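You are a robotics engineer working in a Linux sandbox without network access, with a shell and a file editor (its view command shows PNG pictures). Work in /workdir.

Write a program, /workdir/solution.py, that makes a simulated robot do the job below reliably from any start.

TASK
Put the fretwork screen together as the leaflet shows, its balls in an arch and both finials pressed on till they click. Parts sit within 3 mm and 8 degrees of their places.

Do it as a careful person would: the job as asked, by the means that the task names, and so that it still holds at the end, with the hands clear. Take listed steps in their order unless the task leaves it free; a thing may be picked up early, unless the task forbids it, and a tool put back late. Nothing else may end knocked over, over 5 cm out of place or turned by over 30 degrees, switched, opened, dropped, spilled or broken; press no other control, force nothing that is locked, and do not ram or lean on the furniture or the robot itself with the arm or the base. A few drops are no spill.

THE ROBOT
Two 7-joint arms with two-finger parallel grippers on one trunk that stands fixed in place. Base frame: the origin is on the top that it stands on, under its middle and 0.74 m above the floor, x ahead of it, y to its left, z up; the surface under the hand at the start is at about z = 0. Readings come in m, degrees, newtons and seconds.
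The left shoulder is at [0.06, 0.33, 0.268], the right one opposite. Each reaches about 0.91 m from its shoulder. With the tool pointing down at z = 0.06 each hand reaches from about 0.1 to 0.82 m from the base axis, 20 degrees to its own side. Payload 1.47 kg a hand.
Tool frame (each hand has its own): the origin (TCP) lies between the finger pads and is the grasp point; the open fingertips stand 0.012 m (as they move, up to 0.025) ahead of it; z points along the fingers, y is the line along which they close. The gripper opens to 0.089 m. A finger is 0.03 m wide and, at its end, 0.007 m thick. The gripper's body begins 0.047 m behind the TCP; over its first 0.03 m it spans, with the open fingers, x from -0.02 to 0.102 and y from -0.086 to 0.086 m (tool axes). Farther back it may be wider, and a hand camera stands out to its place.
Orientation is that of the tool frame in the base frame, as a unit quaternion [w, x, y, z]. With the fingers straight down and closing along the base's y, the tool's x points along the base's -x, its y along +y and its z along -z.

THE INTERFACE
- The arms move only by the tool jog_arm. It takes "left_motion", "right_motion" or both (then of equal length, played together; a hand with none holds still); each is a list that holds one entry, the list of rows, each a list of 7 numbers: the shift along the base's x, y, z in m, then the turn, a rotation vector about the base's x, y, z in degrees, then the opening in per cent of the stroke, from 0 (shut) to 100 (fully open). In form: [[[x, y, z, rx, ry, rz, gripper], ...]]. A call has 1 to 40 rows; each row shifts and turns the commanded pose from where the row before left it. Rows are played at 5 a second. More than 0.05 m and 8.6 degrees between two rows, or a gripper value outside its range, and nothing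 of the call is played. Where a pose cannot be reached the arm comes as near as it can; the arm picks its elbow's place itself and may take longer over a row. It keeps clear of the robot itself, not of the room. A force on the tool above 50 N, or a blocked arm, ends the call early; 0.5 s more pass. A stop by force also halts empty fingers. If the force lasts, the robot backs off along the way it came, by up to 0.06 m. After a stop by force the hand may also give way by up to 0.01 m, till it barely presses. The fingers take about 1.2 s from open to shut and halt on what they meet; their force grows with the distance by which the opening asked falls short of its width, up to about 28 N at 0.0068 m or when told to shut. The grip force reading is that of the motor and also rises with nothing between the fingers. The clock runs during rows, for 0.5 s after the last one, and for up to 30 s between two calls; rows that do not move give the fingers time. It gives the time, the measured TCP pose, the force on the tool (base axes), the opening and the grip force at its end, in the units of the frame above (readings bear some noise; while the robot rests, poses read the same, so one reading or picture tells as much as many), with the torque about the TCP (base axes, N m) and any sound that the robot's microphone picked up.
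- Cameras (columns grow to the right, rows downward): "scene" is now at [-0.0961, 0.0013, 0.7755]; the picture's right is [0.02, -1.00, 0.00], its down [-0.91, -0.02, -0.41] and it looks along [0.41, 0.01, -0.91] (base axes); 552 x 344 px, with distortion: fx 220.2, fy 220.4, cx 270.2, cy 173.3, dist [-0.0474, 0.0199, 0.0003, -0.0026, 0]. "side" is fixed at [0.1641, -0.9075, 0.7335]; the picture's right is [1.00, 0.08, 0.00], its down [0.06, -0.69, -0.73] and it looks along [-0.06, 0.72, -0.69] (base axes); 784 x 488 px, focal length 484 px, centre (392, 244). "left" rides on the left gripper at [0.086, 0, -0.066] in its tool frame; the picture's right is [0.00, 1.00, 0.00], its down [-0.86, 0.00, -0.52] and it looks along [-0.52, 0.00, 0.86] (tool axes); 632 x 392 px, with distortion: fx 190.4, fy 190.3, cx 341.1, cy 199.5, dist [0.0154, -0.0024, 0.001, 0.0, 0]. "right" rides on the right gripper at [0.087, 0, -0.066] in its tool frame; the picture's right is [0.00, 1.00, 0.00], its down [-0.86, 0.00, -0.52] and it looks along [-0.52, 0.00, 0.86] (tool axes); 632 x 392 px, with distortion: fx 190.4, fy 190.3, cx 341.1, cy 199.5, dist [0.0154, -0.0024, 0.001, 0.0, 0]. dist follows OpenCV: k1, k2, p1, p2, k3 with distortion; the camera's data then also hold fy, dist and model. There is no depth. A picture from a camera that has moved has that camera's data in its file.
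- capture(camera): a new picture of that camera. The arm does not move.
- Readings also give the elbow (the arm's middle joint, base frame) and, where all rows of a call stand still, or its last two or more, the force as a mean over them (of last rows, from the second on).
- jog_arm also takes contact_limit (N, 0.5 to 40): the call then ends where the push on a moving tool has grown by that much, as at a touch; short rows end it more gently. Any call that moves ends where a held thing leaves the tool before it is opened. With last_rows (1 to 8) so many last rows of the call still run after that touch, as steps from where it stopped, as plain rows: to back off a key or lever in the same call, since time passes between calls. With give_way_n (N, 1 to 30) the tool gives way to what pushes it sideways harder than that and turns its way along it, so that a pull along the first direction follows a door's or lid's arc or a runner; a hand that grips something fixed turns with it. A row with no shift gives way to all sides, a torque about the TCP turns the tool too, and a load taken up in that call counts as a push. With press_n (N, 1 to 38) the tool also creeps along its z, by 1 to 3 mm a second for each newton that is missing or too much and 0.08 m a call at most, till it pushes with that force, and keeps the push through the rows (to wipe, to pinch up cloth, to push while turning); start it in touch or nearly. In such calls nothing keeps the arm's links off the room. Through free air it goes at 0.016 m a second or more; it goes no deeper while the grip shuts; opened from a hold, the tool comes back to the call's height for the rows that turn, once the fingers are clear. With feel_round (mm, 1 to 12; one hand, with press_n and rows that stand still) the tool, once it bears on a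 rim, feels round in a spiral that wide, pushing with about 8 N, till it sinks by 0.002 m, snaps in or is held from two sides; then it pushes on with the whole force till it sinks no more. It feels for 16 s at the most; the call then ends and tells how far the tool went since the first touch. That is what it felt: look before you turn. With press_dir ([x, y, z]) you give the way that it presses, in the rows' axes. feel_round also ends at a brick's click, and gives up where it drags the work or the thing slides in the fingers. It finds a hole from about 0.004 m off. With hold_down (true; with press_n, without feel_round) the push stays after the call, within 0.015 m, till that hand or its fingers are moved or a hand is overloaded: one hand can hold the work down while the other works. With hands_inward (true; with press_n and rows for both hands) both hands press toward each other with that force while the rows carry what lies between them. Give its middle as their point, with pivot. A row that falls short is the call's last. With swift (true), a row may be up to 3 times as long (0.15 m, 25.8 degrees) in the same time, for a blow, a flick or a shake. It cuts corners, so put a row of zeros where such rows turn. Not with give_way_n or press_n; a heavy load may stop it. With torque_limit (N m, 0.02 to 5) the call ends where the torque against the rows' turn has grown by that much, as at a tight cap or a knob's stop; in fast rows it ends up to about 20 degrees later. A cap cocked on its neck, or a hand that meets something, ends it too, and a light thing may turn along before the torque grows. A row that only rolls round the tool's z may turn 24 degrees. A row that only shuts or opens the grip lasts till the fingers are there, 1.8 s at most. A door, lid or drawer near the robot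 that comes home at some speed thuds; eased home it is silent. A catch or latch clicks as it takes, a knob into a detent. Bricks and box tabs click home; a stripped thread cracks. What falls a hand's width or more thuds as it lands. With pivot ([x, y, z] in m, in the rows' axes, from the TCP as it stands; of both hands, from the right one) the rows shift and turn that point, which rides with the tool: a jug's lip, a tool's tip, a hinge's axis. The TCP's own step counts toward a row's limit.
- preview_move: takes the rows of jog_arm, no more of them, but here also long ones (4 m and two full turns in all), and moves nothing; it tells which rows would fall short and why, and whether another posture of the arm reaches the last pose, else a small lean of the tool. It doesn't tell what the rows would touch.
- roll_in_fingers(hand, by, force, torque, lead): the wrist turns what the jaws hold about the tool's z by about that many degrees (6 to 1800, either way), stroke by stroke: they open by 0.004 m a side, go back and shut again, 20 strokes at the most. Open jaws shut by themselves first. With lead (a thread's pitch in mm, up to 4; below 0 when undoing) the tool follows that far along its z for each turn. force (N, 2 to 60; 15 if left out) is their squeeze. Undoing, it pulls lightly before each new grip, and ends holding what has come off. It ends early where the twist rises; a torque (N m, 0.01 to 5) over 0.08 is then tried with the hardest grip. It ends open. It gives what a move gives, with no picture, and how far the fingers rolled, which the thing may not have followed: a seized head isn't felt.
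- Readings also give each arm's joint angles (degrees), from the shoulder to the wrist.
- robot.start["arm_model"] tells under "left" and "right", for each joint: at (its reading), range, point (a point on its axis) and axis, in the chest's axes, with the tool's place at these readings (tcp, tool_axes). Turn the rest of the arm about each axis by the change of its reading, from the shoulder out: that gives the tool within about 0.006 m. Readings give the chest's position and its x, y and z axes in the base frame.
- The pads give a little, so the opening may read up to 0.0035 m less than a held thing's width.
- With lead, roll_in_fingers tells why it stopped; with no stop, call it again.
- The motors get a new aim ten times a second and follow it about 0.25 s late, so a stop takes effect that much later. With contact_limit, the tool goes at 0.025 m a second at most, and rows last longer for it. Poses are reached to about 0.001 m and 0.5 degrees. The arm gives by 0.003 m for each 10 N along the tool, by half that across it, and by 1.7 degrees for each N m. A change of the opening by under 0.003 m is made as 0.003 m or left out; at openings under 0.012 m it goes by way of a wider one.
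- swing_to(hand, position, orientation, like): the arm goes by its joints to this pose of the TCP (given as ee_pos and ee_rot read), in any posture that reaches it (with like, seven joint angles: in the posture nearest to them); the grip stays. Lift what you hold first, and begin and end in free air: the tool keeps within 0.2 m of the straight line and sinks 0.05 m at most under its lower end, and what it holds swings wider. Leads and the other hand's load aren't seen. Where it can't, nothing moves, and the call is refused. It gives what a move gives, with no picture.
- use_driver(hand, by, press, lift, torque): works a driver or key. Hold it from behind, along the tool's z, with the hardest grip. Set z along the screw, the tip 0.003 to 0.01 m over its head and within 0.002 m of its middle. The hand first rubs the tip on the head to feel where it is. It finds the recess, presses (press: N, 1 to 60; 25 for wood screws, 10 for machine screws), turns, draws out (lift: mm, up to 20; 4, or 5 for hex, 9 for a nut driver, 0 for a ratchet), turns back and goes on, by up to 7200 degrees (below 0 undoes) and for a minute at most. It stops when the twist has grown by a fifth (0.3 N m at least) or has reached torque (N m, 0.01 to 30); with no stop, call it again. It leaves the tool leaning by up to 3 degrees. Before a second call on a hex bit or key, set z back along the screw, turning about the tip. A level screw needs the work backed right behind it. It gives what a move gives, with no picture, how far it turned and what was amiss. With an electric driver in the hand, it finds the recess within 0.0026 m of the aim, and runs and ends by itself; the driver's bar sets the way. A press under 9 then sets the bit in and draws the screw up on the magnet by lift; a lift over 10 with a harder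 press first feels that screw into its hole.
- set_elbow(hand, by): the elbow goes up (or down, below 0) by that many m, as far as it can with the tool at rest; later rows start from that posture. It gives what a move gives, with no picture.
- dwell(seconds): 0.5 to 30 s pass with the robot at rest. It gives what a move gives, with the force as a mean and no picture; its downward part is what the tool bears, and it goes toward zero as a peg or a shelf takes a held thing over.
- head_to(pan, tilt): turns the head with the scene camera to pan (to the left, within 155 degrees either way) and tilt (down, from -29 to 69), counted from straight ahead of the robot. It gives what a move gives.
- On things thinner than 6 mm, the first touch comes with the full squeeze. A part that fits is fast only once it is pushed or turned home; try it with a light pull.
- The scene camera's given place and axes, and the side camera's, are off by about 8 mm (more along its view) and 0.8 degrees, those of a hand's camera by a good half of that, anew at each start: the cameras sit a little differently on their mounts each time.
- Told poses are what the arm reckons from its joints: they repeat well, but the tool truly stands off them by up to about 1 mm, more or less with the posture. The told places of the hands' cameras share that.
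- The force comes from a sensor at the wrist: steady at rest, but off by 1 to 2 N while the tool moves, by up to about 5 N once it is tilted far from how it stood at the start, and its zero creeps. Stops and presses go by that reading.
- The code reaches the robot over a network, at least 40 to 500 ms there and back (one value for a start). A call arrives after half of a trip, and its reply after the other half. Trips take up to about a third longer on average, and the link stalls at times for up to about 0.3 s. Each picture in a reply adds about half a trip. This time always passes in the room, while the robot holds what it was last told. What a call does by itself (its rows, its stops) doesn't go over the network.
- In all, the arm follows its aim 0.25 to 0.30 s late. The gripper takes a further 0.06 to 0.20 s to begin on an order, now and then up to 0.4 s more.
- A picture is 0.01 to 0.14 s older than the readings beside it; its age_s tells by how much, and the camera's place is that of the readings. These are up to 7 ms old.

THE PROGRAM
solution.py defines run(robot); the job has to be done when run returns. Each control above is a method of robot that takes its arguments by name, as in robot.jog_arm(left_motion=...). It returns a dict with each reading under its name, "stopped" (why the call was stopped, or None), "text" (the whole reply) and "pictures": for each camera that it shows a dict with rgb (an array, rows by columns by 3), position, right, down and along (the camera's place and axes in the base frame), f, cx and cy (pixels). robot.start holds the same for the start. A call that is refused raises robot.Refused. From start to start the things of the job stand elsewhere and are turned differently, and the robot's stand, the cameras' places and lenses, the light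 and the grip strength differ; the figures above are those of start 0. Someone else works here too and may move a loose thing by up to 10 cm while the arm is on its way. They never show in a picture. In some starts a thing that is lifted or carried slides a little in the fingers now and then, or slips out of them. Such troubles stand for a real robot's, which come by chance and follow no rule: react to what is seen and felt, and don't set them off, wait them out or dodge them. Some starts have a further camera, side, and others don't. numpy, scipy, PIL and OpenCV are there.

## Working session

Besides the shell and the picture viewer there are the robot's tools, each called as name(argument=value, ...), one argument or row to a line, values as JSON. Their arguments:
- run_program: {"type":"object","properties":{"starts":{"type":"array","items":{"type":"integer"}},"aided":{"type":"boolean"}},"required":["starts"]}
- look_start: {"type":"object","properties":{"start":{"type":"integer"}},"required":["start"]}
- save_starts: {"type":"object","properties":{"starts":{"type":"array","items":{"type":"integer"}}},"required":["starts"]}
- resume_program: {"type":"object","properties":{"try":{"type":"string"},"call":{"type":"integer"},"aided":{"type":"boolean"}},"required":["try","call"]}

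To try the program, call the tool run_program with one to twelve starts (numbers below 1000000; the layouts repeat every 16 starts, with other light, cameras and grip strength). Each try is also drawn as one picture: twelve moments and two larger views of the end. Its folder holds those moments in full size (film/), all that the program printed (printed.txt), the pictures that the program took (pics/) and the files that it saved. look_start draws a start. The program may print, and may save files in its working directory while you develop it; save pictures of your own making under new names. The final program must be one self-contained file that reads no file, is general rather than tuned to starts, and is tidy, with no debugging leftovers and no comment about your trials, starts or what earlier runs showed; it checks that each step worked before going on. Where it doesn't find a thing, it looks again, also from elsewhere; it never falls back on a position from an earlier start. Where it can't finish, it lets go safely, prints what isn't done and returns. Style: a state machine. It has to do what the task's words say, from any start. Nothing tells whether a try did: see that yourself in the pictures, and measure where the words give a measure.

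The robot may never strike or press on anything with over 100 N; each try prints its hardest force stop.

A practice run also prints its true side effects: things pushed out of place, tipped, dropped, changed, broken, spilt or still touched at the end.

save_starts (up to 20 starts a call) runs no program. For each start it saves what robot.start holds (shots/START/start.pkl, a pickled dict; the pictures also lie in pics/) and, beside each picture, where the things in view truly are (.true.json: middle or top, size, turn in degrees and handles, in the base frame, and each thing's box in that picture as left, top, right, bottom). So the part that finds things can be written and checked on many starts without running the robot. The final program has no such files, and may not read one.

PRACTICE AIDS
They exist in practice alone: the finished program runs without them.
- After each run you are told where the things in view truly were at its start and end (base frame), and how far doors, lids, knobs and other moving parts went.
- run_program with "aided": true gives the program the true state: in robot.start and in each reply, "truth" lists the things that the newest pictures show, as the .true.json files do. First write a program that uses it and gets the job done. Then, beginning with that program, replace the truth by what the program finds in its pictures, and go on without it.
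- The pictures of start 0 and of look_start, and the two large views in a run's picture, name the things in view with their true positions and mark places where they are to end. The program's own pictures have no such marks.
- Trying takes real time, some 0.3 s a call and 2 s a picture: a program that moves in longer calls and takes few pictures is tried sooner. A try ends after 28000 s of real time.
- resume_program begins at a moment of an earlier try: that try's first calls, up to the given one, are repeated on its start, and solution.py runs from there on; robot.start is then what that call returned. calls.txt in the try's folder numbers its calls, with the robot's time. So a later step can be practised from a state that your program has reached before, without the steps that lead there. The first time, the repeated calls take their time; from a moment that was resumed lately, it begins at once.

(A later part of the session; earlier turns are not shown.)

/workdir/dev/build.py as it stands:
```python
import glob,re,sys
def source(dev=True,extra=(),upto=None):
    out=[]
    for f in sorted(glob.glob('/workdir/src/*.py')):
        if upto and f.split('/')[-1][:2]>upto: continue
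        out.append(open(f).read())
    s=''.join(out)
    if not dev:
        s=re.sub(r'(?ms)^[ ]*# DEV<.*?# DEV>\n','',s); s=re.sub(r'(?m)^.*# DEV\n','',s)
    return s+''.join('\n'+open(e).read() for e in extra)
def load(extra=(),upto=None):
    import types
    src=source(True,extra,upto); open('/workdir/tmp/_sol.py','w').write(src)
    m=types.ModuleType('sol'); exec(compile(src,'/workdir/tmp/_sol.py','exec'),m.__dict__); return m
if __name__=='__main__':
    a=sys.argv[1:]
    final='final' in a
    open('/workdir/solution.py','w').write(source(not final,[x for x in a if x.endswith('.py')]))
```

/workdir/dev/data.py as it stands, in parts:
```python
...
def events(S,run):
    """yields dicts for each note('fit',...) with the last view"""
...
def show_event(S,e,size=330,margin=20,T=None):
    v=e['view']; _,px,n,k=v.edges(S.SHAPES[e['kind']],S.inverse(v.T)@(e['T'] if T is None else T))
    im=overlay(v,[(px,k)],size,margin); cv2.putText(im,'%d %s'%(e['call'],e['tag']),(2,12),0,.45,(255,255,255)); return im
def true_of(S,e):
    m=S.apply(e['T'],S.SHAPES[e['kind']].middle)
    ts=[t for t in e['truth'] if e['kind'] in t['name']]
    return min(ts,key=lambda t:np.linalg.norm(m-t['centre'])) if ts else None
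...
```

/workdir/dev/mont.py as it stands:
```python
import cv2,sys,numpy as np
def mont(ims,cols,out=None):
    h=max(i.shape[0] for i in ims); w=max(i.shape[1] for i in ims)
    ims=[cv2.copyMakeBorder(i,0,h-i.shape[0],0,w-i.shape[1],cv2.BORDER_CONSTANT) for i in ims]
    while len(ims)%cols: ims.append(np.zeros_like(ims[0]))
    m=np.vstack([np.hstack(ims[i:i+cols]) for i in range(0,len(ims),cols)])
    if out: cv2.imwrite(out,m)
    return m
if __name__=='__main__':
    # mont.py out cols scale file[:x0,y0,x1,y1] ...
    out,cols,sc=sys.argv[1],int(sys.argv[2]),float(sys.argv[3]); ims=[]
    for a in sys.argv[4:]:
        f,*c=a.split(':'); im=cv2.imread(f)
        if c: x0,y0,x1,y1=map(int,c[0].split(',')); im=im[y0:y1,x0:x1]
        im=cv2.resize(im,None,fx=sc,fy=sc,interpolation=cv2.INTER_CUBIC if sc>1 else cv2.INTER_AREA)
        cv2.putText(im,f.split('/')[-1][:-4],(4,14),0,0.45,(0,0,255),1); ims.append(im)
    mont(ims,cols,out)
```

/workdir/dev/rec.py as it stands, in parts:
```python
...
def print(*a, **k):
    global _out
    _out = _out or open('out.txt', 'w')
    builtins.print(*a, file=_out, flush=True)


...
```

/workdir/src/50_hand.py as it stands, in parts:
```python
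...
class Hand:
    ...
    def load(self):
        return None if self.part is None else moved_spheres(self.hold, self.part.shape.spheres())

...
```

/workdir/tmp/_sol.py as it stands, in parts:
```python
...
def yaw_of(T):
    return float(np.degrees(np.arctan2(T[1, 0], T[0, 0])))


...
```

```bash
cd /workdir && sed -n 66,112p runs/019_start0/out.txt | cut -c1-220; echo ...; sed -n 136,204p runs/019_start0/out.txt | cut -c1-220
```

```text
   lowered: short 0.0180 lateral [ 0.3 -0.3] force [ 0.1 -0.2  0.4]
   RIM
   set low spindle cost 0 drop 0.000 tool z [ 0.02 -0.01 -1.  ] x [ 0.97 -0.25  0.02] q [  45.   31.   44.   84.  157.  -73. -104.]
   hold low spindle q0.55  q0.55 n135 gap 0.0120 moved [-0.3  0.1 -0.3] turned [-0.1 -0.1 -0. ]
   rail q0.94 n179 moved [0.1 0.  0.1] turned [ 0.02 -0.01  0.04]
   stopped: stopped in row 9 (left hand): the force on the tool changed by as much as was asked; the commanded pose now lies on the row's line, as far along as the tool got [ 0.1914 -0.1008  0.1602] [-0.1 -0.3  0.4]
   lowered: short 0.0183 lateral [-1.1 -1.1] force [-0.1 -0.3  0.4]
   RIM
   set low spindle cost 0 drop 0.000 tool z [ 0.02 -0.01 -1.  ] x [ 0.97 -0.25  0.02] q [  44.   32.   46.   85.  156.  -73. -102.]
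   hold low spindle q0.56  q0.56 n134 gap 0.0120 moved [-0.2  0.  -0.1] turned [ 0.  0. -0.]
   rail q0.96 n179 moved [-0.   0.3  0.1] turned [ 0.03 -0.01  0.04]
   stopped: stopped in row 8 (left hand): the force on the tool changed by as much as was asked; the commanded pose now lies on the row's line, as far along as the tool got [ 0.1946 -0.0993  0.1601] [0.  0.  0.4]
   lowered: short 0.0184 lateral [-0.9  0.2] force [0.  0.  0.4]
   RIM
   set low spindle cost 0 drop 0.000 tool z [ 0.02 -0.01 -1.  ] x [ 0.97 -0.25  0.02] q [  43.   32.   48.   85.  154.  -73. -101.]
   hold low spindle q0.58  q0.58 n134 gap 0.0120 moved [-0.1  0.   0.1] turned [ 0.  -0.3 -0. ]
   rail q0.96 n179 moved [-0.1  0.1  0. ] turned [-0.01 -0.01  0.07]
   stopped: stopped in row 8 (left hand): the force on the tool changed by as much as was asked; the commanded pose now lies on the row's line, as far along as the tool got [ 0.1933 -0.0969  0.1603] [0.4 0.  0.4]
   lowered: short 0.0186 lateral [-0.2 -0.2] force [0.4 0.  0.4]
   RIM
   set low spindle cost 0 drop 0.000 tool z [ 0.02 -0.01 -1.  ] x [ 0.97 -0.25  0.03] q [  41.   33.   50.   85.  153.  -74. -100.]
   hold low spindle q0.59  q0.59 n134 gap 0.0120 moved [-0.1  0.   0. ] turned [ 0.1 -0.   0. ]
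   rail q0.94 n179 moved [0.3 0.2 0.1] turned [ 0.02 -0.01  0.04]
   stopped: stopped in row 8 (left hand): the force on the tool changed by as much as was asked; the commanded pose now lies on the row's line, as far along as the tool got [ 0.1903 -0.0984  0.16  ] [0.2 0.  0.5]
   lowered: short 0.0183 lateral [-0.3 -0.6] force [0.2 0.  0.5]
   RIM
   set low spindle cost 0 drop 0.000 tool z [ 0.02 -0.01 -1.  ] x [ 0.97 -0.25  0.03] q [  40.   33.   52.   86.  152.  -74. -100.]
   hold low spindle q0.59  q0.59 n134 gap 0.0120 moved [-0.1 -0.  -0. ] turned [ 0.   0.1 -0. ]
   rail q0.97 n179 moved [0.2 0.1 0.2] turned [ 0.   -0.01  0.06]
   stopped: stopped in row 9 (left hand): the force on the tool changed by as much as was asked; the commanded pose now lies on the row's line, as far along as the tool got [ 0.1903 -0.1017  0.16  ] [ 0.3 -0.1  0.6]
   lowered: short 0.0182 lateral [-0.3 -0.3] force [ 0.3 -0.1  0.6]
   RIM
   set low spindle cost 0 drop 0.000 tool z [ 0.02 -0.01 -1.  ] x [ 0.97 -0.25  0.02] q [ 39.  34.  54.  86. 151. -74. -98.]
   hold low spindle q0.59  q0.59 n134 gap 0.0120 moved [-0.   0.   0.2] turned [-0.1  0.  -0. ]
   rail q0.94 n179 moved [0.  0.1 0.1] turned [ 0.02 -0.01  0.04]
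   stopped: stopped in row 9 (left hand): the force on the tool changed by as much as was asked; the commanded pose now lies on the row's line, as far along as the tool got [ 0.1947 -0.1028  0.16  ] [ 0.2 -0.3  0.6]
   lowered: short 0.0181 lateral [ 0.9 -0.2] force [ 0.2 -0.3  0.6]
   RIM
Setback: the low spindle does not go into its place
== recover ('low spindle', -0.1) clock 356.9 cpu 55 call 186
== place ('low spindle', -0.1) clock 358.5 cpu 55 call 187
   set low spindle cost 31 drop 0.000 tool z [ 0.02  0.01 -1.  ] x [0.86 0.5  0.02] q [ 44.  32.  46.  84. 155. -74. -57.]
   hold low spindle q0.52  q0.52 n134 gap 0.0120 moved [-0.1 -0.   0.1] turned [ 0.1  0.1 -0. ]
   rail q0.96 n178 moved [ 0.2  0.3 -0.2] turned [-0.03 -0.01  0.07]
   stopped: stopped in row 9 (left hand): the force on the tool changed by as much as was asked; the commanded pose now lies on the row's line, as far along as the tool got [ 0.1928 -0.0991  0.1599] [ 0.3 -0.3  0.6]
   lowered: short 0.0182 lateral [ 0.4 -0.5] force [ 0.3 -0.3  0.6]
   RIM
...
   RIM
   set low spindle cost 31 drop 0.000 tool z [ 0.01  0.   -1.  ] x [0.86 0.5  0.01] q [ 41.  34.  52.  85. 152. -75. -54.]
   hold low spindle q0.50  q0.50 n134 gap 0.0116 moved [-0.1 -0.  -0. ] turned [ 0.1 -0.1 -0. ]
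   rail q0.96 n178 moved [ 0.2 -0.1 -0. ] turned [-0.08 -0.01  0.06]
   lowered: short -0.0008 lateral [-0.1  0.7] force [0.3 0.8 2.2]
== check ('low spindle', -0.1) clock 438.2 cpu 58 call 234
   check low spindle q0.57 n142 off [-0.1 -0.5 -1.6]
== choose ('low spindle', -0.1) clock 438.2 cpu 58 call 235
== fetch ('low spindle', 0.1) clock 438.2 cpu 59 call 235
   take low spindle left style (0, 0) cost 53 opening 0.034 yaw -150 q [ 39. -25. -46. 138. 160. -61.  36.]
   sight low spindle q0.86 n143 moved [ 0.1  0.3 -0.2] turned [-0.1 -0.3 -0.4]
   sight low spindle q0.85 n286 moved [ 0.3  0.2 -0.2] turned [-0.   0.1  1.7]
== place ('low spindle', 0.1) clock 458.1 cpu 59 call 245
   set low spindle cost 0 drop 0.000 tool z [ 0.  0. -1.] x [0.96 0.26 0.  ] q [139. -27. -59. 130. 155. -66. -72.]
   hold low spindle q0.59  q0.59 n135 gap 0.0120 moved [-0.2  0.9  0. ] turned [-0.1  0.1 -0. ]
   rail q0.89 n148 moved [ 1.9 -0.2  0.2] turned [-0.02  0.01  0.08]
   lowered: short -0.0003 lateral [-0.5 -0.5] force [ 0.2 -0.6  3.1]
== check ('low spindle', 0.1) clock 474.8 cpu 60 call 253
   check low spindle q0.67 n140 off [ 0.7 -0.5 -1.9]
== choose ('low spindle', 0.1) clock 474.8 cpu 60 call 254
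== fetch ('middle spindle', -0.05) clock 474.8 cpu 61 call 254
   take middle spindle left style (0, 0) cost 62 opening 0.034 yaw 60 q [  33.  -45.  -41.  150.  150.  -70. -107.]
   sight middle spindle q0.70 n133 moved [ 0.5 -0.4 -0.1] turned [-0.1 -0.3  1. ]
   sight middle spindle q0.71 n269 moved [-0.1 -0.6 -0.1] turned [ 0.1 -0.1  1. ]
== place ('middle spindle', -0.05) clock 493.2 cpu 61 call 264
   set middle spindle cost 15 drop 0.004 tool z [-0. -0. -1.] x [ 1.    0.01 -0.  ] q [ 30.  24.  55.  98. 159. -69. -89.]
   hold middle spindle q0.59  q0.59 n129 gap 0.0116 moved [-0.4  0.8 -0.4] turned [ 0.1 -0.4 -0. ]
   rail q0.92 n134 moved [ 0.3 -0.1 -0.1] turned [-0.04 -0.01  0.06]
   lowered: short 0.0004 lateral [-0.4 -0.1] force [ 0.4  0.1 -0.3]
== check ('middle spindle', -0.05) clock 511.4 cpu 62 call 274
   check middle spindle q0.67 n135 off [-0.1 -0.4 -1.8]
== choose ('middle spindle', -0.05) clock 511.4 cpu 62 call 275
== fetch ('middle spindle', 0.05) clock 511.4 cpu 63 call 275
   take middle spindle left style (0, 0) cost 65 opening 0.034 yaw -180 q [ 11. -31. -43. 142. 156. -64. -17.]
   sight middle spindle q0.65 n135 moved [ 1.8  0.4 -0. ] turned [ 0.  -0.  -0.1]
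   sight middle spindle q0.66 n271 moved [-0. -0.  0.] turned [-0.1 -0.1 -0.1]
== place ('middle spindle', 0.05) clock 529.8 cpu 64 call 284
   swing refused [ 42. -16.  15. 122.  60.  21. -12.]
   swing refused [ 43. -23.  12. 120.  62.  25. -16.]
   swing refused [ 35. -36.  17. 152.  21.  32.  -4.]
   swing refused [ 43. -26.   4. 138.  17.  47.   5.]
   swing refused [ 35. -31.  -2. 140.  18.  48. -76.]
   swing refused [ 27. -20.   5. 136.  35.  24. -91.]
Setback: the left hand cannot get there
== recover ('middle spindle', 0.05) clock 538.2 cpu 66 call 293
== place ('middle spindle', 0.05) clock 543.4 cpu 66 call 294
   swing refused [ 32. -18.  17. 140.  20.  44.  30.]
   swing refused [ 39. -37.  -2. 132.  19.  67.  43.]
   swing refused [ 29. -33.  12. 133.  16.  57. -76.]
   swing refused [ 29. -26.  28. 145.  14.  33. -94.]
   swing refused [ 44. -15.  14. 122.  58.  20. -31.]
   swing refused [ 46. -22.  11. 120.  60.  24. -36.]
Setback: the left hand cannot get there
== recover ('middle spindle', 0.05) clock 543.4 cpu 68 call 300
== place ('middle spindle', 0.05) clock 551.4 cpu 68 call 302
   swing refused [ 32. -19.  17. 141.  21.  43.  29.]
   swing refused [ 49. -29.   3. 121.  64.  20. -16.]
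   swing refused [ 30. -33.  12. 133.  16.  56. -76.]
   swing refused [ 29. -27.  28. 145.  14.  33. -95.]
   swing refused [ 46. -19.  13. 125.  62.  18. -34.]
   swing refused [ 47. -26.  10. 123.  63.  23. -39.]
Setback: the left hand cannot get there
== recover ('middle spindle', 0.05) clock 551.4 cpu 69 call 308
== put_aside ('middle spindle', 0.05) clock 559.3 cpu 69 call 310
   aside middle spindle [0.191 0.497 0.006] -> [0.191 0.497 0.006]
   set middle spindle cost 276 drop -0.000 tool z [-0.01  0.   -1.  ] x [-1.    0.    0.01] q [ 19. -36. -46. 140. 153. -70. -10.]
   hold middle spindle q0.53  q0.53 n130 gap 0.0120 moved [-0.1  0.9 -0.1] turned [ 0.2 -0.   0. ]
   lowered: short 0.0001 lateral [-0.1 -0.9] force [ 1.  -1.   4.1]
== choose None clock 579.4 cpu 70 call 320
```

```bash
cd /workdir && cat src/10_arm.py; cat dev/data.py dev/rec.py dev/main.py
```

```text
# ----------------------------------------------------------------------------- the arms

STROKE = 0.0887
PALM = 0.047
UPPER_ARM = np.array([0.0525, 0, 0.293])
FOREARM = np.array([-0.0775, 0, 0.3425])
WRIST = np.array([-0.076, 0, 0.247])
HALF_TURN = np.diag([-1.0, -1.0, 1.0])
LINKS = [   # of the right arm, each in its joint's frame; the left arm is its mirror image
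    np.vstack([beads([(0, 0, -0.25), (0, 0, -0.04)], 0.051, 0.03), beads([(0, -0.012, 0), (0, 0.03, 0)], 0.053)]),
    np.vstack([beads([(0, 0.086, 0), (0, 0.086, 0.105), (0, 0, 0.105)], 0.052), beads([(0, 0, 0.14), (0, 0, 0.22)], 0.048)]),
    beads([(0, 0, 0.25), (0.0525, -0.03, 0.293), (0.0525, 0.03, 0.293)], 0.05),
    beads([(0, -0.086, 0), (-0.0775, -0.078, 0.085), (-0.0775, 0, 0.085), (-0.0775, 0, 0.17)], 0.047),
    beads([(0, 0, -0.15), (0, -0.05, -0.07), (0, -0.05, 0), (0, 0.03, 0)], 0.042),
    beads([(-0.035, 0.005, 0), (-0.076, 0, 0), (-0.076, 0, 0.085)], 0.043)]
MAST = [rod((0, 0, -0.1), (0, 0, 0.02), 0.056), rod((0, 0, 0), (0, 0, 0.11), 0.036),
        slab((-0.1, -0.028, 0.09), (0.076, 0.028, 0.135)), rod((0, 0, 0.12), (-0.05, 0, 0.72), 0.03),
        Solid(pose((-0.08, 0, 0.8)), radius=0.11)]


def finger_reach(gap):
    """How far the fingertips stand ahead of the TCP: they swing on links as they close."""
    return float(np.sqrt(0.055 ** 2 - (0.0355 - (STROKE - gap) / 2) ** 2) - 0.030)


def gripper_spheres(gap):
    """The gripper in the tool frame, with a margin that grows away from the fingertips."""
    tip, spheres = finger_reach(gap), []
    knuckle = [np.interp(gap, (0, 0.036, 0.053, STROKE), v) for v in ((0.044, 0.06, 0.067, 0.078), (-0.042, -0.047, -0.052, -0.067))]
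    for s in (-1, 1):
        spheres += [(x, s * (gap / 2 + 0.0035), tip - back, 0.004)
                    for x in (-0.0115, -0.004, 0.004, 0.0115) for back in (0.0035, 0.011, 0.019, 0.028, 0.038)]
        spheres += [(x, s * (gap / 2 + 0.007), tip - back, 0.007) for x in (-0.004, 0.004) for back in (0.017, 0.027, 0.037)]
        spheres += [(0, s * y, z, 0.013) for y, z in np.linspace((gap / 2 + 0.011, tip - 0.047), knuckle, 4)]
        spheres += [(x, s * y, -0.06, 0.016) for x in (-0.012, 0.012) for y in (0.012, 0.037)]
        spheres += [(0, s * 0.026, -0.082, 0.033), (0, s * 0.018, -0.108, 0.041), (0, s * 0.012, -0.14, 0.044),
                    (-0.044, s * 0.016, -0.094, 0.024), (-0.044, s * 0.016, -0.114, 0.024)]
    return np.array(spheres + [(0.092, 0, -0.078, 0.025), (0.068, 0, -0.098, 0.014), (0.05, 0, -0.11, 0.014)])


def axis_turns(axis, radians):
    c, s = np.cos(radians), np.sin(radians)
    o, i = np.zeros_like(c), np.ones_like(c)
    rows = [c, o, s, o, i, o, -s, o, c] if axis == 'y' else [c, -s, o, s, c, o, o, o, i]
    return np.stack(rows, -1).reshape(np.shape(radians) + (3, 3))


class Arm:
    """Kinematics and shape of one arm.  Postures are rows of seven joint angles."""

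    def __init__(self, side, start):
        model = start['arm_model'][side]
        self.shoulder = np.array(start['chest position']) + model['point'][0]
        self.limits = np.array(model['range'], float)
        self.mirror = -1 if side == 'left' else 1
        self.signs = np.array([self.mirror, 1] * 3 + [self.mirror])
        self.links = [spheres * [1, self.mirror, 1, 1] for spheres in LINKS]
        self.link_of = np.concatenate([np.full(len(s), i) for i, s in enumerate(self.links)])
        self.flange = rod(self.shoulder * [1, 1, 0] - 0.04 * Z, self.shoulder * [1, 1, 0] - 0.015 * Z, 0.068)

    def frames(self, postures):
        """Origins and axes of the six links and the tool."""
        q = np.radians(np.atleast_2d(postures) * self.signs)
        axes = list(itertools.accumulate((axis_turns('zy'[i % 2], q[:, i]) for i in range(7)), np.matmul))
        shoulder = np.broadcast_to(self.shoulder, (len(q), 3))
        elbow = shoulder + axes[2] @ UPPER_ARM
        wrist = elbow + axes[3] @ FOREARM
        origins = [shoulder, shoulder, shoulder, elbow, wrist, wrist, wrist + axes[5] @ WRIST]
        return np.stack(origins, 1), np.stack(axes[:6] + [axes[6] @ HALF_TURN], 1)

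    def tool(self, posture):
        origins, axes = self.frames(posture)
        return pose(origins[0, 6], axes[0, 6])

    def slack(self, postures):
        return np.minimum(postures - self.limits[:, 0], self.limits[:, 1] - postures).min(-1)

    def droop(self, postures):
        """How far the elbow is below the heights at which a swing ends in the posture asked for."""
        return np.maximum(self.shoulder[2] + 0.22 - self.frames(postures)[0][:, 3, 2], 0)

    def postures(self, T):
        """All postures that reach a pose, in closed form for a grid of last-joint angles."""
        q7 = np.radians(np.arange(-170, 171, 2.5))
        R6 = T[:3, :3] @ HALF_TURN @ axis_turns('z', -q7)
        wrist = T[:3, 3] - self.shoulder - R6 @ WRIST
        upper, fore, found = np.linalg.norm(UPPER_ARM), np.linalg.norm(FOREARM), []
        with np.errstate(invalid='ignore'):
            q4 = (np.arccos(((wrist ** 2).sum(1) - upper ** 2 - fore ** 2) / (2 * upper * fore))
                  + np.arcsin(UPPER_ARM[0] / upper) - np.arcsin(FOREARM[0] / fore))
            seen6 = np.einsum('nji,nj->ni', R6, wrist)
            spread = np.arccos((axis_turns('y', -q4) @ UPPER_ARM + FOREARM)[:, 2] / np.hypot(seen6[:, 0], seen6[:, 2]))
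        for bend, s in itertools.product((1, -1), repeat=2):
            q6 = np.arctan2(-seen6[:, 0], seen6[:, 2]) + bend * spread
            R5 = R6 @ axis_turns('y', -q6)
            seen5 = np.einsum('nji,nj->ni', R5, wrist)
            q5 = np.arctan2(seen5[:, 1], -seen5[:, 0])
            R3 = R5 @ axis_turns('z', -q5) @ axis_turns('y', -q4)
            found.append(np.column_stack([np.arctan2(s * R3[:, 1, 2], s * R3[:, 0, 2]), s * np.arccos(np.clip(R3[:, 2, 2], -1, 1)),
                                          np.arctan2(s * R3[:, 2, 1], -s * R3[:, 2, 0]), q4, q5, q6, q7]))
        q = (np.degrees(np.vstack(found)) * self.signs - self.limits[:, 0]) % 360 + self.limits[:, 0]
        return q[self.slack(q) > 3]

    def follow(self, postures, line):
        """Postures along a line of poses when the joints move as little as they can, as in a jog.

        Returns (starts, poses, 7), with NaN where the line is lost."""
        q, path = np.array(np.atleast_2d(postures), float), []
        for T in line:
            for _ in range(3):
                origins, axes = self.frames(q)
                pivots = np.stack([axes[:, i, :, 1 if i % 2 else 2] for i in range(7)], 1) * self.signs[:, None]
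                J = np.concatenate([np.cross(pivots, origins[:, 6:] - origins), pivots], 2)
                miss = np.hstack([T[:3, 3] - origins[:, 6], 0.5 * np.cross(axes[:, 6], T[:3, :3], axis=-2).sum(-1)])
                step = J @ np.linalg.solve(np.swapaxes(J, 1, 2) @ J + 1e-6 * np.eye(6), miss[..., None])
                q = q + np.degrees(np.clip(step[..., 0], -0.2, 0.2))
            path.append(np.where(np.abs(miss).max(1, keepdims=True) < 1e-3, q, np.nan))
        return np.stack(path, 1)

    def spheres(self, postures, tool):
        origins, axes = self.frames(postures)
        groups = self.links + [tool]
        centres = [origins[:, None, i] + s[:, :3] @ np.swapaxes(axes[:, i], 1, 2) for i, s in enumerate(groups)]
        return np.concatenate(centres, 1), np.concatenate([s[:, 3] for s in groups])

    def own_gap(self, centres, radii):
        """Least gap between links of this arm that can meet."""
        link = np.r_[self.link_of, np.full(len(radii) - len(self.link_of), 6)]
        clear_of_wrist = np.arange(len(radii)) >= len(self.link_of) - 1
        pairs = ((link == 0, link >= 3), ((link == 1) | (link == 2), link >= 5), (link == 3, clear_of_wrist))
        return np.min([sphere_gap(centres[:, a], radii[a], centres[:, b], radii[b]) for a, b in pairs], 0)


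class Space:
    """Where one arm may go, given its tool's shape, the obstacles and the other arm."""
    LINK_MARGIN = 0.006
    TRAVEL_MARGIN = 0.012
    WEIGHTS = np.array([1.0, 1.0, 1.0, 1.0, 0.7, 0.7, 0.5])

    def __init__(self, arm, tool, solids, other):
        self.arm, self.tool, self.solids, self.other = arm, tool, solids, other
        self.random = np.random.default_rng(0)

    def tool_gaps(self, poses):
        poses = np.asarray(poses)
        centres = self.tool[:, :3] @ np.swapaxes(poses[:, :3, :3], 1, 2) + poses[:, None, :3, 3]
        columns = [rod(self.arm.shoulder * [1, s, 0], self.arm.shoulder * [1, s, 1], 0.049) for s in (-1, 1)]
        return clearance(centres, self.tool[:, 3], self.solids + columns)

    def gaps(self, postures, with_tool=True):
        """Clearance of each posture; that of the tool from the room may be left out."""
        centres, radii = self.arm.spheres(postures, self.tool)
        moving = slice(len(self.arm.links[0]), len(radii) if with_tool else len(self.arm.link_of))
        grown = radii + self.LINK_MARGIN * (np.arange(len(radii)) < len(self.arm.link_of))
        gaps = np.minimum(clearance(centres[:, moving], grown[moving], self.solids), self.arm.own_gap(centres, radii))
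        low, high = centres.min((0, 1)) - 0.16, centres.max((0, 1)) + 0.16
        near = self.other[np.all((self.other[:, :3] > low) & (self.other[:, :3] < high), 1)]
        if len(near):
            gaps = np.minimum(gaps, sphere_gap(centres, grown, near[:, :3], near[:, 3]) - self.LINK_MARGIN)
        return gaps

    def effort(self, a, b):
        return np.linalg.norm((a - b) * self.WEIGHTS, axis=-1)

    def line_gap(self, posture, poses, with_tool=True):
        """Clearance of a jog through the poses; below zero too if a joint would run out."""
        path = self.arm.follow(posture, line_through(poses))[0]
        if not np.all(self.arm.slack(path) > 1):
            return -1.0
        return float(self.gaps(path, with_tool).min())

    def postures_for(self, poses, near):
        """Postures for the first pose from which a jog leads through the others, and their costs."""
        line = line_through(poses[::-1], 0.025, 10)
        ends = self.arm.postures(line[0])
        if len(ends):
            gaps = self.gaps(ends, False)
            ends = ends[gaps > 0]
            ends = ends[np.argsort(self.strain(ends, gaps[gaps > 0]) + self.effort(ends, near))[:60:4]]
        if len(ends):
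            paths = self.arm.follow(ends, line)
            paths = paths[np.all(self.arm.slack(paths) > 3, 1)]
            if len(paths):
                flat = paths.reshape(-1, 7)
                gaps = self.gaps(flat, False)
                strain = np.where(gaps > 0, self.strain(flat, gaps), np.inf).reshape(len(paths), -1).max(1)
                costs = strain + self.effort(paths[:, -1], near)
                return [(costs[i], paths[i, -1]) for i in np.argsort(costs) if np.isfinite(costs[i])]
        return []

    def strain(self, postures, gaps):
        """What speaks against a posture, in degrees of joint travel that it is worth to avoid it."""
        if not len(postures):
            return np.zeros(0)
        return (6000 * np.maximum(0.025 - gaps, 0) + 4 * np.maximum(15 - self.arm.slack(postures), 0)
                + 1500 * self.arm.droop(postures) + 4 * np.maximum(45 - postures[:, 3], 0))

    def swing_is_clear(self, a, b, ends):
        """Whether the joints can go straight from a to b; margins shrink towards the route's ends."""
        path = np.linspace(a, b, int(np.abs(b - a).sum() / 5) + 3)
        for postures in (path[2::5], path):
            need = np.min([gap - 0.001 + 0.0004 * self.effort(postures, end) for end, gap in ends], 0)
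            if np.any(self.gaps(postures) < np.minimum(need, self.TRAVEL_MARGIN)):
                return False
        return True

    def route(self, start, goal):
        """Postures to swing through, found on a roadmap that is checked only where it is used."""
        nodes = np.array([start, goal], float)
        ends = list(zip(nodes, self.gaps(nodes)))
        verdicts = {}
        for spread in (0, 12, 25, 45, 70):
            if spread:
                more = start + self.random.uniform(0, 1, (80, 1)) * (goal - start) + self.random.normal(0, spread, (80, 7))
                more = more[(self.arm.slack(more) > 4) & (self.arm.droop(more) == 0)]
                nodes = np.vstack([nodes, more[self.gaps(more) > self.TRAVEL_MARGIN]]) if len(more) else nodes
            costs = self.effort(nodes[:, None], nodes[None]) + 25
            for (i, j), clear in verdicts.items():
                costs[i, j] = costs[j, i] = costs[i, j] * clear
            for _ in range(60):
                reach, before = dijkstra(costs, indices=0, return_predecessors=True)
                if not np.isfinite(reach[1]):
                    break
                way = [1]
                while way[0]:
                    way.insert(0, before[way[0]])
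                for i, j in zip(way, way[1:]):
                    if (i, j) not in verdicts:
                        verdicts[i, j] = verdicts[j, i] = self.swing_is_clear(nodes[i], nodes[j], ends)
                    if not verdicts[i, j]:
                        costs[i, j] = costs[j, i] = 0
                        break
                else:
                    return [q for i, j in zip(way, way[1:]) for q in self.gentle_steps(nodes[i], nodes[j])]
        return None

    def gentle_steps(self, a, b):
        """Split a swing till the tool stays near the straight line, as the controller demands."""
        track = self.arm.frames(np.linspace(a, b, 12))[0][:, 6]
        stray = np.linalg.norm(track - np.linspace(track[0], track[-1], 12), axis=1).max()
        if stray < 0.14 and track[:, 2].min() > min(track[0, 2], track[-1, 2]) - 0.035:
            return [b]
        return self.gentle_steps(a, (a + b) / 2) + self.gentle_steps((a + b) / 2, b)
from viz import *
import glob
def replay(S,run):
    """-> body, head view, {side:[views]}, truth list"""
    log=loadlog(run); bench=S.Bench(); b=S.Body(Fake(log),bench); views={'left':[],'right':[],'scene':[]}; truth={}
    for c in ('scene','left','right'): b.view(c,b.robot.start['pictures'][c])
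    for n,kw,r in log:
        if n=='note' or isinstance(r,str): continue
        for t in r.get('truth',[]) or []:
            truth[(t['name'],tuple(np.round(t['centre'],2)))]=t
        if n=='start': continue
        if n=='capture':
            c=kw['camera']; pic=unpack(r)['pictures'][c]
            if c=='scene': views[c].append(b.view(c,pic))
            else:
                h=b.hands[c=='right']; b.robot.capture=lambda camera:{'pictures':{camera:pic}}; views[c].append(h.look())
        else: b.readings.update(r)
    return b,views,list(truth.values())
def runs(pat): return sorted(glob.glob('/workdir/runs/'+pat),key=lambda s:int(s.split('start')[-1])%16)
def coarse_rail(S,head):
    rails=[T for _,T in S.plank_poses([head],'red',S.SHAPES['top rail'].high,2)]
    return max(rails,key=lambda T:S.colour_map([head],'pale',S.apply(T,S.lattice((-.1,.1,.01),(-.03,.031,.06),.01))).mean())
def calibrate(S,h,views,rail,n=4):
    shape=S.SHAPES['bottom rail']; vs=views[:n]
    for v in views: v.T=v.told; v.wobble=np.array((3,.3))
    T=S.plank_poses(vs,'red',shape.high,1,near=rail[:3,3],radius=.032)[0][1]
    f=S.Fit(shape,T,vs,(8,8,.3,.1,.1,3),reach=.012,mount=(5,5,5,.6,.6,.6))
    for v in vs: v.T=v.told@f.mount; v.wobble=np.array((.5,.1))
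    g=S.Fit(shape,f.T,vs,(8,8,.3,.1,.1,3),reach=.004,mount=(5,5,5,.6,.6,.6))
    h.correction=f.mount@g.mount
    for v in views: v.T=v.told@h.correction; v.wobble=np.array((.6,.1))
    return g
def prepared(S,run):
    b,views,truth=replay(S,run); rail=coarse_rail(S,views['scene'][0]); fits={}
    for h in b.hands: fits[h.side]=calibrate(S,h,views[h.side],rail)
    return b,views,truth,fits
def rectify(view,o,u,v,ur,vr,res):
    us=np.arange(ur[0],ur[1],res); vs=np.arange(vr[1],vr[0],-res)
    G=np.array(o)+us[None,:,None]*np.array(u)+vs[:,None,None]*np.array(v)
    px,ok=view.project(G)
    return cv2.remap(np.ascontiguousarray(view.rgb[...,::-1]),px[...,0].astype(np.float32),px[...,1].astype(np.float32),cv2.INTER_CUBIC)
def gridded(im,ur,vr,res,grid=0.005):
    im=(255*(im/max(np.percentile(im,99),1)).clip(0,1)**0.7).astype(np.uint8); ov=im.copy()
    for k in range(-100,100):
        t=k*grid; r=int(round((vr[1]-t)/res)); c=int(round((t-ur[0])/res))
        cv2.line(ov,(0,r),(9999,r),(255,0,0),1); cv2.line(ov,(c,0),(c,9999),(255,0,0),1)
        if k%2==0: cv2.putText(im,'%g'%round(t*1000,1),(0,r),0,.35,(255,255,255))
    return cv2.addWeighted(im,.8,ov,.2,0)
def events(S,run):
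    """yields dicts for each note('fit',...) with the last view"""
    log=loadlog(run); bench=S.Bench(); b=S.Body(Fake(log),bench); view=None; n=0; truth=[]; early={'left':[],'right':[]}
    for c in ('scene','left','right'): b.view(c,b.robot.start['pictures'][c])
    has=any(x[0]=='note' and x[1][0]=='correction' for x in log)
    for name,kw,r in log[1:]:
        if name=='note':
            if kw[0]=='correction': b.hands[kw[1]=='right'].correction=kw[2]
            if kw[0]=='fit':
                if callable(view): view=view()
                yield dict(tag=kw[1],kind=kw[2],T=kw[3],extra=kw[4:],view=view,call=n,truth=truth,body=b,hand=h)
            continue
        n+=1
        if isinstance(r,str): continue
        if name=='capture':
            c=kw['camera']; truth=r.get('truth',[])
            if c=='scene': head=b.view(c,unpack(r)['pictures'][c]); continue
            h=b.hands[c=='right']; pic=unpack(r)['pictures'][c]; b.robot.capture=lambda camera,pic=pic:{'pictures':{camera:pic}}; view=h.look()
            if not has:
                early[c].append(view)
                if len(early[c])==4: calibrate(S,h,early[c],coarse_rail(S,head))
        else: b.readings.update(r)
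def show_event(S,e,size=330,margin=20,T=None):
    v=e['view']; _,px,n,k=v.edges(S.SHAPES[e['kind']],S.inverse(v.T)@(e['T'] if T is None else T))
    im=overlay(v,[(px,k)],size,margin); cv2.putText(im,'%d %s'%(e['call'],e['tag']),(2,12),0,.45,(255,255,255)); return im
def true_of(S,e):
    m=S.apply(e['T'],S.SHAPES[e['kind']].middle)
    ts=[t for t in e['truth'] if e['kind'] in t['name']]
    return min(ts,key=lambda t:np.linalg.norm(m-t['centre'])) if ts else None
def survey_views(S,run):
    """views of the survey of a full run, with the logged corrections"""
    log=loadlog(run); bench=S.Bench(); b=S.Body(Fake(log),bench); views=[]; truth={}
    for c in ('scene','left','right'): b.view(c,b.robot.start['pictures'][c])
    for x in log:
        if x[0]=='note' and x[1][0]=='correction': b.hands[x[1][1]=='right'].correction=x[1][2]; b.hands[x[1][1]=='right'].wobble=(.6,.1)
    for t in b.robot.start.get('truth',[]): truth[(t['name'],tuple(np.round(t['centre'],2)))]=t
    for n,kw,r in log[1:]:
        if n=='note':
            if kw[0] in('fit','surveyed'): break
            continue
        if isinstance(r,str): continue
        for t in r.get('truth',[]) or []: truth[(t['name'],tuple(np.round(t['centre'],2)))]=t
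        if n=='capture':
            c=kw['camera']; pic=unpack(r)['pictures'][c]
            if c=='scene': head=b.view(c,pic)
            else:
                h=b.hands[c=='right']; b.robot.capture=lambda camera:{'pictures':{camera:pic}}; views.append(h.look())
        else: b.readings.update(r)
    return b,head,views,list(truth.values())


# DEV<
import pickle, time, traceback, builtins
_out = None


def print(*a, **k):
    global _out
    _out = _out or open('out.txt', 'w')
    builtins.print(*a, file=_out, flush=True)


class Recorder:
    def __init__(self, robot):
        self.robot, self.start, self.Refused, self.log = robot, robot.start, robot.Refused, []
        self.log.append(('start', {}, self.pack(robot.start)))

    def pack(self, reply):
        reply = dict(reply)
        if reply.get('pictures'):
            reply['pictures'] = {c: {**p, 'rgb': cv2.imencode('.png', np.asarray(p['rgb']))[1]} for c, p in reply['pictures'].items()}
        return reply

    def __getattr__(self, name):
        def call(**kw):
            try:
                reply = getattr(self.robot, name)(**kw)
            except self.Refused as e:
                self.log.append((name, kw, str(e)))
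                raise
            self.log.append((name, kw, self.pack(reply)))
            return reply
        return call

    def note(self, *a):
        self.log.append(('note', a, None))

    def save(self):
        pickle.dump(self.log, open('log.pkl', 'wb'))
# DEV>


def run(robot):
    robot = Recorder(robot)
    job = Job(robot)
    try:
        job.run()
    except Exception:
        builtins.print("CRASH", traceback.format_exc()[-80:])
        print(traceback.format_exc())
    print('end', job.body.readings['clock'])
    robot.save()
```

```bash
cd /workdir && cat dev/holds.py; cat dev/viz.py | head -50; sed -n 108,137p runs/019_start0/out.txt | cut -c1-260 | grep -E "stopped|lowered|set "; python3 dev/holds.py '019_start0' spindle 2>&1 | head -50
```

```text
import sys; sys.path.insert(0,'/workdir/dev')
from data import *
S=build.load()
for run in runs(sys.argv[1]):
    print(run)
    for e in events(S,run):
        if e['tag'] not in('hold','sight') or not any(k in e['kind'] for k in sys.argv[2].split(',')): continue
        t=true_of(S,e)
        if not t: print(e['call'],e['tag'],e['kind'],'no truth'); continue
        R=e['view'].tool[:3,:3]; sh=S.SHAPES[e['kind']]
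        out=[]
        for T in (e['T'],)+tuple(e['extra'][:1]):
            err=1000*(S.apply(T,sh.middle)-t['centre'])@R
            out.append('%s tilt %.1f'%(np.round(err,1),S.angle(T[:3,2],S.Z)))
        print(e['call'],e['tag'],e['kind'],' | '.join(out),'true tilt',t['tilt'])
import sys,json,cv2,numpy as np,pickle
sys.path.insert(0,'/workdir/dev')
import build
from mont import mont
np.set_printoptions(suppress=True,precision=4,linewidth=200)
def loadpic(p):
    d=json.load(open(p+'.json')); d['rgb']=np.ascontiguousarray(cv2.imread(p+'.png')[...,::-1]); return d
def overlay(view,items,size=480,margin=25,crop=True):
    """items: list of (pixels,kinds)"""
    px=np.vstack([p for p,k in items]) if items else np.zeros((0,2))
    H,W=view.rgb.shape[:2]
    if crop and len(px): x0,y0=np.maximum(px.min(0)-margin,0).astype(int); x1,y1=np.minimum(px.max(0)+margin,[W,H]).astype(int)
    else: x0,y0,x1,y1=0,0,W,H
    s=size/max(x1-x0,y1-y0)
    im=cv2.resize(np.ascontiguousarray(view.rgb[y0:y1,x0:x1,::-1]),None,fx=s,fy=s,interpolation=cv2.INTER_CUBIC)
    im=(255*(im/max(np.percentile(im,99),1)).clip(0,1)**0.8).astype(np.uint8)
    for p,k in items:
        for (u,v),kk in zip(p,k):
            cv2.circle(im,(int(((u-x0+.5)*s-.5)*16),int(((v-y0+.5)*s-.5)*16)),16,[(0,255,0),(255,128,0),(0,255,255)][int(kk)],-1,cv2.LINE_AA,4)
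    return im
def showfit(f,size=480,margin=25):
    out=[]
    for i,v in enumerate(f.views):
        _,px,n,k=f.edges(i)
        if len(px)>3: out.append(overlay(v,[(px,k)],size,margin))
    return out
def unpack(r):
    if isinstance(r,dict) and r.get('pictures'):
        r=dict(r); r['pictures']={c:{**p,'rgb':cv2.imdecode(p['rgb'],1)} for c,p in r['pictures'].items()}
    return r
def loadlog(run):
    import glob
    d=glob.glob('/workdir/runs/%03d_*'%int(run))[0] if str(run).isdigit() else run
    return pickle.load(open(d+'/log.pkl','rb'))
class Fake:
    class Refused(Exception): pass
    def __init__(s,log): s.start=unpack(log[0][2])
   stopped: stopped in row 9 (left hand): the force on the tool changed by as much as was asked; the commanded pose now lies on the row's line, as far along as the tool got [ 0.1928 -0.0991  0.1599] [ 0.3 -0.3  0.6]
   lowered: short 0.0182 lateral [ 0.4 -0.5] force [ 0.3 -0.3  0.6]
   set low spindle cost 31 drop 0.000 tool z [ 0.02  0.01 -1.  ] x [0.86 0.5  0.02] q [ 44.  32.  45.  84. 156. -74. -57.]
   stopped: stopped in row 9 (left hand): the force on the tool changed by as much as was asked; the commanded pose now lies on the row's line, as far along as the tool got [ 0.1924 -0.0988  0.1599] [0.4 0.2 0.5]
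   lowered: short 0.0181 lateral [-0.2 -0.3] force [0.4 0.2 0.5]
   set low spindle cost 31 drop 0.000 tool z [ 0.02  0.01 -1.  ] x [0.86 0.5  0.02] q [ 43.  32.  47.  84. 155. -74. -57.]
   stopped: stopped in row 9 (left hand): the force on the tool changed by as much as was asked; the commanded pose now lies on the row's line, as far along as the tool got [ 0.1954 -0.0983  0.1599] [0.6 0.3 0.4]
   lowered: short 0.0182 lateral [-0.2 -0.2] force [0.6 0.3 0.4]
   set low spindle cost 31 drop 0.000 tool z [ 0.02  0.01 -1.  ] x [0.86 0.5  0.02] q [ 42.  33.  49.  84. 154. -74. -56.]
   stopped: stopped in row 9 (left hand): the force on the tool changed by as much as was asked; the commanded pose now lies on the row's line, as far along as the tool got [ 0.1937 -0.096   0.1599] [0.4 0.1 0.4]
   lowered: short 0.0182 lateral [-0.  -0.5] force [0.4 0.1 0.4]
   set low spindle cost 31 drop -0.000 tool z [ 0.01  0.01 -1.  ] x [0.86 0.5  0.02] q [ 42.  33.  50.  85. 153. -74. -55.]
   stopped: stopped in row 9 (left hand): the force on the tool changed by as much as was asked; the commanded pose now lies on the row's line, as far along as the tool got [ 0.1895 -0.0971  0.1599] [0.3 0.2 0.4]
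   lowered: short 0.0182 lateral [-0.7 -0.6] force [0.3 0.2 0.4]
   set low spindle cost 31 drop 0.000 tool z [ 0.01  0.   -1.  ] x [0.86 0.5  0.01] q [ 41.  34.  52.  85. 152. -75. -54.]
/workdir/runs/019_start0
102 sight high spindle [0.3 1.3 1. ] tilt 0.1 true tilt 0
104 sight high spindle [0.  1.5 1.2] tilt 0.2 true tilt 0
111 hold high spindle [ 0.5  0.8 -0.4] tilt 0.6 | [ 2.  -0.1  0.4] tilt 0.1 true tilt 0
123 sight low spindle [0.2 1.8 1.4] tilt 0.1 true tilt 0
125 sight low spindle [-0.3  1.8  1.5] tilt 0.1 true tilt 0
133 hold low spindle [ 0.1 -0.2  0.2] tilt 0.9 | [ 1.4 -0.9  0.6] tilt 0.2 true tilt 0
141 hold low spindle [ 0.7 -0.4  0.3] tilt 0.4 | [ 1.1 -0.5  0.6] tilt 0.4 true tilt 1
149 hold low spindle [0.1 0.2 0.5] tilt 0.1 | [0.2 0.2 0.6] tilt 0.1 true tilt 1
157 hold low spindle [0.1 0.4 0.5] tilt 0.2 | [0.4 0.4 0.4] tilt 0.4 true tilt 1
165 hold low spindle [0.1 0.  0.2] tilt 0.1 | [0.3 0.1 0.2] tilt 0.1 true tilt 1
173 hold low spindle [-0.2  0.4  0.2] tilt 0.1 | [-0.2  0.5  0.3] tilt 0.2 true tilt 1
181 hold low spindle [-0.1 -0.2  0.6] tilt 0.2 | [-0.1 -0.3  0.5] tilt 0.1 true tilt 1
190 hold low spindle [0.2 0.8 1.3] tilt 0.1 | [0.2 0.9 1.2] tilt 0.2 true tilt 0
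198 hold low spindle [-0.5  1.1  0.6] tilt 0.1 | [-0.4  1.   0.7] tilt 0.1 true tilt 1
206 hold low spindle [-0.2  0.3  1.2] tilt 0.1 | [-0.2  0.4  1.1] tilt 0.1 true tilt 1
212 hold low spindle [-0.3  1.1  1.1] tilt 0.3 | [-0.3  1.   1.1] tilt 0.1 true tilt 1
220 hold low spindle [-0.4  1.1  0.8] tilt 0.6 | [-0.3  1.1  0.9] tilt 0.5 true tilt 1
228 hold low spindle [-0.8  1.1  0.6] tilt 0.2 | [-0.6  1.2  0.6] tilt 0.2 true tilt 1
240 sight low spindle [-1.2  0.5  0.6] tilt 0.3 true tilt 0
242 sight low spindle [-1.5  0.5  0.8] tilt 0.2 true tilt 0
249 hold low spindle [1.1 0.7 0.7] tilt 0.1 | [ 1.2 -0.3  0.7] tilt 0.0 true tilt 0
259 sight middle spindle [0.6 1.4 1.3] tilt 0.1 true tilt 0
261 sight middle spindle [0.  1.6 1.4] tilt 0.2 true tilt 0
268 hold middle spindle [0.9 0.5 0.5] tilt 0.2 | [ 1.8 -0.2  0.9] tilt 0.3 true tilt 0
280 sight middle spindle [-2.5  0.4  1.4] tilt 0.5 true tilt 0
282 sight middle spindle [-2.5  0.4  1.3] tilt 0.3 true tilt 0
314 hold middle spindle [-2.3  1.1  0.2] tilt 0.2 | [-2.1  0.4  0.3] tilt 0.3 true tilt 0
334 sight middle spindle [-1.6 -0.2  1. ] tilt 0.1 true tilt 0
336 sight middle spindle [-2.  0.  1.] tilt 0.1 true tilt 0
354 hold middle spindle [1.1 0.7 0.3] tilt 0.3 | [ 1.1 -0.1  0.2] tilt 0.2 true tilt 0
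```

```bash
cd /workdir && cat > tmp/a1.py <<'E'
import sys; sys.path.insert(0,'/workdir/dev')
from data import *
S=build.load()
ims=[]
for e in events(S,'/workdir/runs/019_start0'):
    if e['call'] in (111,133,141,190,228,249) and e['tag'] in('hold','rail'):
        t=true_of(S,e)
        print(e['call'],e['tag'],t and (t['name'],t['centre'],t['yaw'],t['tilt']), e['T'][:3,3], e['T'][:3,2], S.yaw_of(e['T']))
        if e['tag']=='hold': ims.append(show_event(S,e,480,60))
    if e['call']==235:
        print(e['truth'])
cv2.imwrite('tmp/o.png',mont(ims,3))
E
python3 tmp/a1.py; sed -n 1,12p dev/mont.py; sed -n 130,140p runs/019_start0/calls.txt | cut -c1-300
```

```text
111 hold ('high spindle', [0.191, 0.0, 0.166], -128.0, 0) [ 0.1909 -0.0005  0.0879] [ 0.0105 -0.0005  0.9999] 15.629572638006602
111 rail ('bottom rail', [0.19, 0.0, 0.013], -90.0, 0) [ 0.1911 -0.0004  0.0001] [-0.0001  0.001   1.    ] 90.4282701134718
133 hold ('low spindle', [0.193, -0.1, 0.166], -158.0, 0) [ 0.1921 -0.0992  0.0873] [ 0.0129 -0.0075  0.9999] -14.355324638362674
133 rail ('bottom rail', [0.191, 0.0, 0.013], -90.0, 0) [ 0.1908 -0.0004  0.0001] [-0.0002 -0.0001  1.    ] 90.37573744420779
141 hold ('low spindle', [0.193, -0.1, 0.166], -159.0, 1) [ 0.1935 -0.0993  0.0872] [ 0.0031 -0.0063  1.    ] -14.897725475414472
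141 rail ('bottom rail', [0.191, 0.0, 0.013], -90.0, 0) [ 0.1911 -0.0004  0.0001] [-0.0002 -0.0001  1.    ] 90.38152112886046
190 hold ('low spindle', [0.193, -0.098, 0.166], -114.0, 0) [ 0.1935 -0.0987  0.0862] [0.0005 0.0013 1.    ] 29.922824670698315
190 rail ('bottom rail', [0.191, 0.0, 0.013], -90.0, 0) [ 0.1912 -0.0001 -0.0002] [-0.0002  0.0008  1.    ] 90.41447944399343
228 hold ('low spindle', [0.194, -0.098, 0.166], -114.0, 1) [ 0.1938 -0.0991  0.0869] [ 0.0008 -0.0033  1.    ] 30.726441008954485
228 rail ('bottom rail', [0.191, 0.0, 0.013], -90.0, 0) [ 0.1912 -0.0006 -0.    ] [-0.0001  0.0017  1.    ] 90.40031505371716
[{'name': 'low spindle', 'centre': [0.191, -0.1, 0.086], 'size': [0.02, 0.02, 0.157], 'yaw': -114.0, 'tilt': 0, 'foot_top_z': [0.007, 0.164]}, {'name': 'maple ball', 'centre': [0.409, -0.042, 0.016], 'size': [0.035, 0.035, 0.032], 'yaw': -85.0, 'tilt': 0, 'foot_top_z': [0.0, 0.032]}, {'name': 'middle spindle', 'centre': [0.189, 0.496, 0.086], 'size': [0.02, 0.02, 0.157], 'yaw': -82.0, 'tilt': 0, 'foot_top_z': [0.007, 0.164]}, {'name': 'maple ball', 'centre': [0.128, -0.219, 0.016], 'size': [0.035, 0.035, 0.032], 'yaw': -135.0, 'tilt': 0, 'foot_top_z': [0.0, 0.032]}, {'name': 'high spindle', 'centre': [0.191, 0.0, 0.086], 'size': [0.02, 0.02, 0.157], 'yaw': -129.0, 'tilt': 0, 'foot_top_z': [0.007, 0.164]}, {'name': 'maple ball', 'centre': [0.219, -0.42, 0.028], 'size': [0.035, 0.035, 0.032], 'yaw': -123.0, 'tilt': 0, 'foot_top_z': [0.012, 0.044]}, {'name': 'middle spindle', 'centre': [0.197, 0.436, 0.086], 'size': [0.02, 0.02, 0.157], 'yaw': -82.0, 'tilt': 0, 'foot_top_z': [0.007, 0.164]}, {'name': 'maple ball', 'centre': [0.36, -0.559, 0.017], 'size': [0.035, 0.035, 0.032], 'yaw': -100.0, 'tilt': 65, 'foot_top_z': [-0.008, 0.043]}, {'name': 'low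 spindle', 'centre': [0.276, 0.416, 0.086], 'size': [0.02, 0.02, 0.157], 'yaw': -82.0, 'tilt': 0, 'foot_top_z': [0.007, 0.164]}, {'name': 'maple ball', 'centre': [0.132, -0.528, 0.016], 'size': [0.035, 0.035, 0.032], 'yaw': 92.0, 'tilt': 0, 'foot_top_z': [0.0, 0.032]}, {'name': 'end post', 'centre': [0.266, 0.491, 0.095], 'size': [0.028, 0.028, 0.176], 'yaw': -82.0, 'tilt': 0, 'foot_top_z': [0.007, 0.183]}, {'name': 'end post', 'centre': [0.286, 0.342, 0.095], 'size': [0.028, 0.028, 0.176], 'yaw': -82.0, 'tilt': 0, 'foot_top_z': [0.007, 0.183]}, {'name': 'top rail', 'centre': [0.327, -0.015, 0.009], 'size': [0.36, 0.036, 0.018], 'yaw': 85.0, 'tilt': 0, 'foot_top_z': [0.0, 0.018]}, {'name': 'acorn finial', 'centre': [0.242, -0.533, 0.012], 'size': [0.026, 0.026, 0.04], 'yaw': 28.0, 'tilt': 96, 'foot_top_z': [-0.005, 0.03]}, {'name': 'acorn finial', 'centre': [0.323, -0.312, 0.012], 'size': [0.026, 0.026, 0.04], 'yaw': 139.0, 'tilt': 96, 'foot_top_z': [-0.005, 0.03]}, {'name': 'bottom rail', 'centre': [0.191, 0.0, 0.013], 'size': [0.36, 0.036, 0.026], 'yaw': -90.0, 'tilt': 0, 'foot_top_z': [0.0, 0.026]}]
249 hold ('low spindle', [0.192, 0.1, 0.166], 82.0, 0) [0.1934 0.0996 0.0868] [-0.0022 -0.      1.    ] -164.64826885134988
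249 rail ('bottom rail', [0.191, 0.0, 0.013], -90.0, 0) [ 0.1928 -0.0007  0.0002] [0.0001 0.0005 1.    ] 90.41632499914496
import cv2,sys,numpy as np
def mont(ims,cols,out=None):
    h=max(i.shape[0] for i in ims); w=max(i.shape[1] for i in ims)
    ims=[cv2.copyMakeBorder(i,0,h-i.shape[0],0,w-i.shape[1],cv2.BORDER_CONSTANT) for i in ims]
    while len(ims)%cols: ims.append(np.zeros_like(ims[0]))
    m=np.vstack([np.hstack(ims[i:i+cols]) for i in range(0,len(ims),cols)])
    if out: cv2.imwrite(out,m)
    return m
if __name__=='__main__':
    # mont.py out cols scale file[:x0,y0,x1,y1] ...
    out,cols,sc=sys.argv[1],int(sys.argv[2]),float(sys.argv[3]); ims=[]
    for a in sys.argv[4:]:
130 263.6 s swing_to
131 266.5 s swing_to
132 267.5 s jog_arm
133 267.8 s capture
134 271.4 s jog_arm
135 272.6 s jog_arm
136 273.7 s jog_arm
137 276.3 s jog_arm
138 278.9 s jog_arm
139 280.4 s jog_arm
140 281.3 s jog_arm
```

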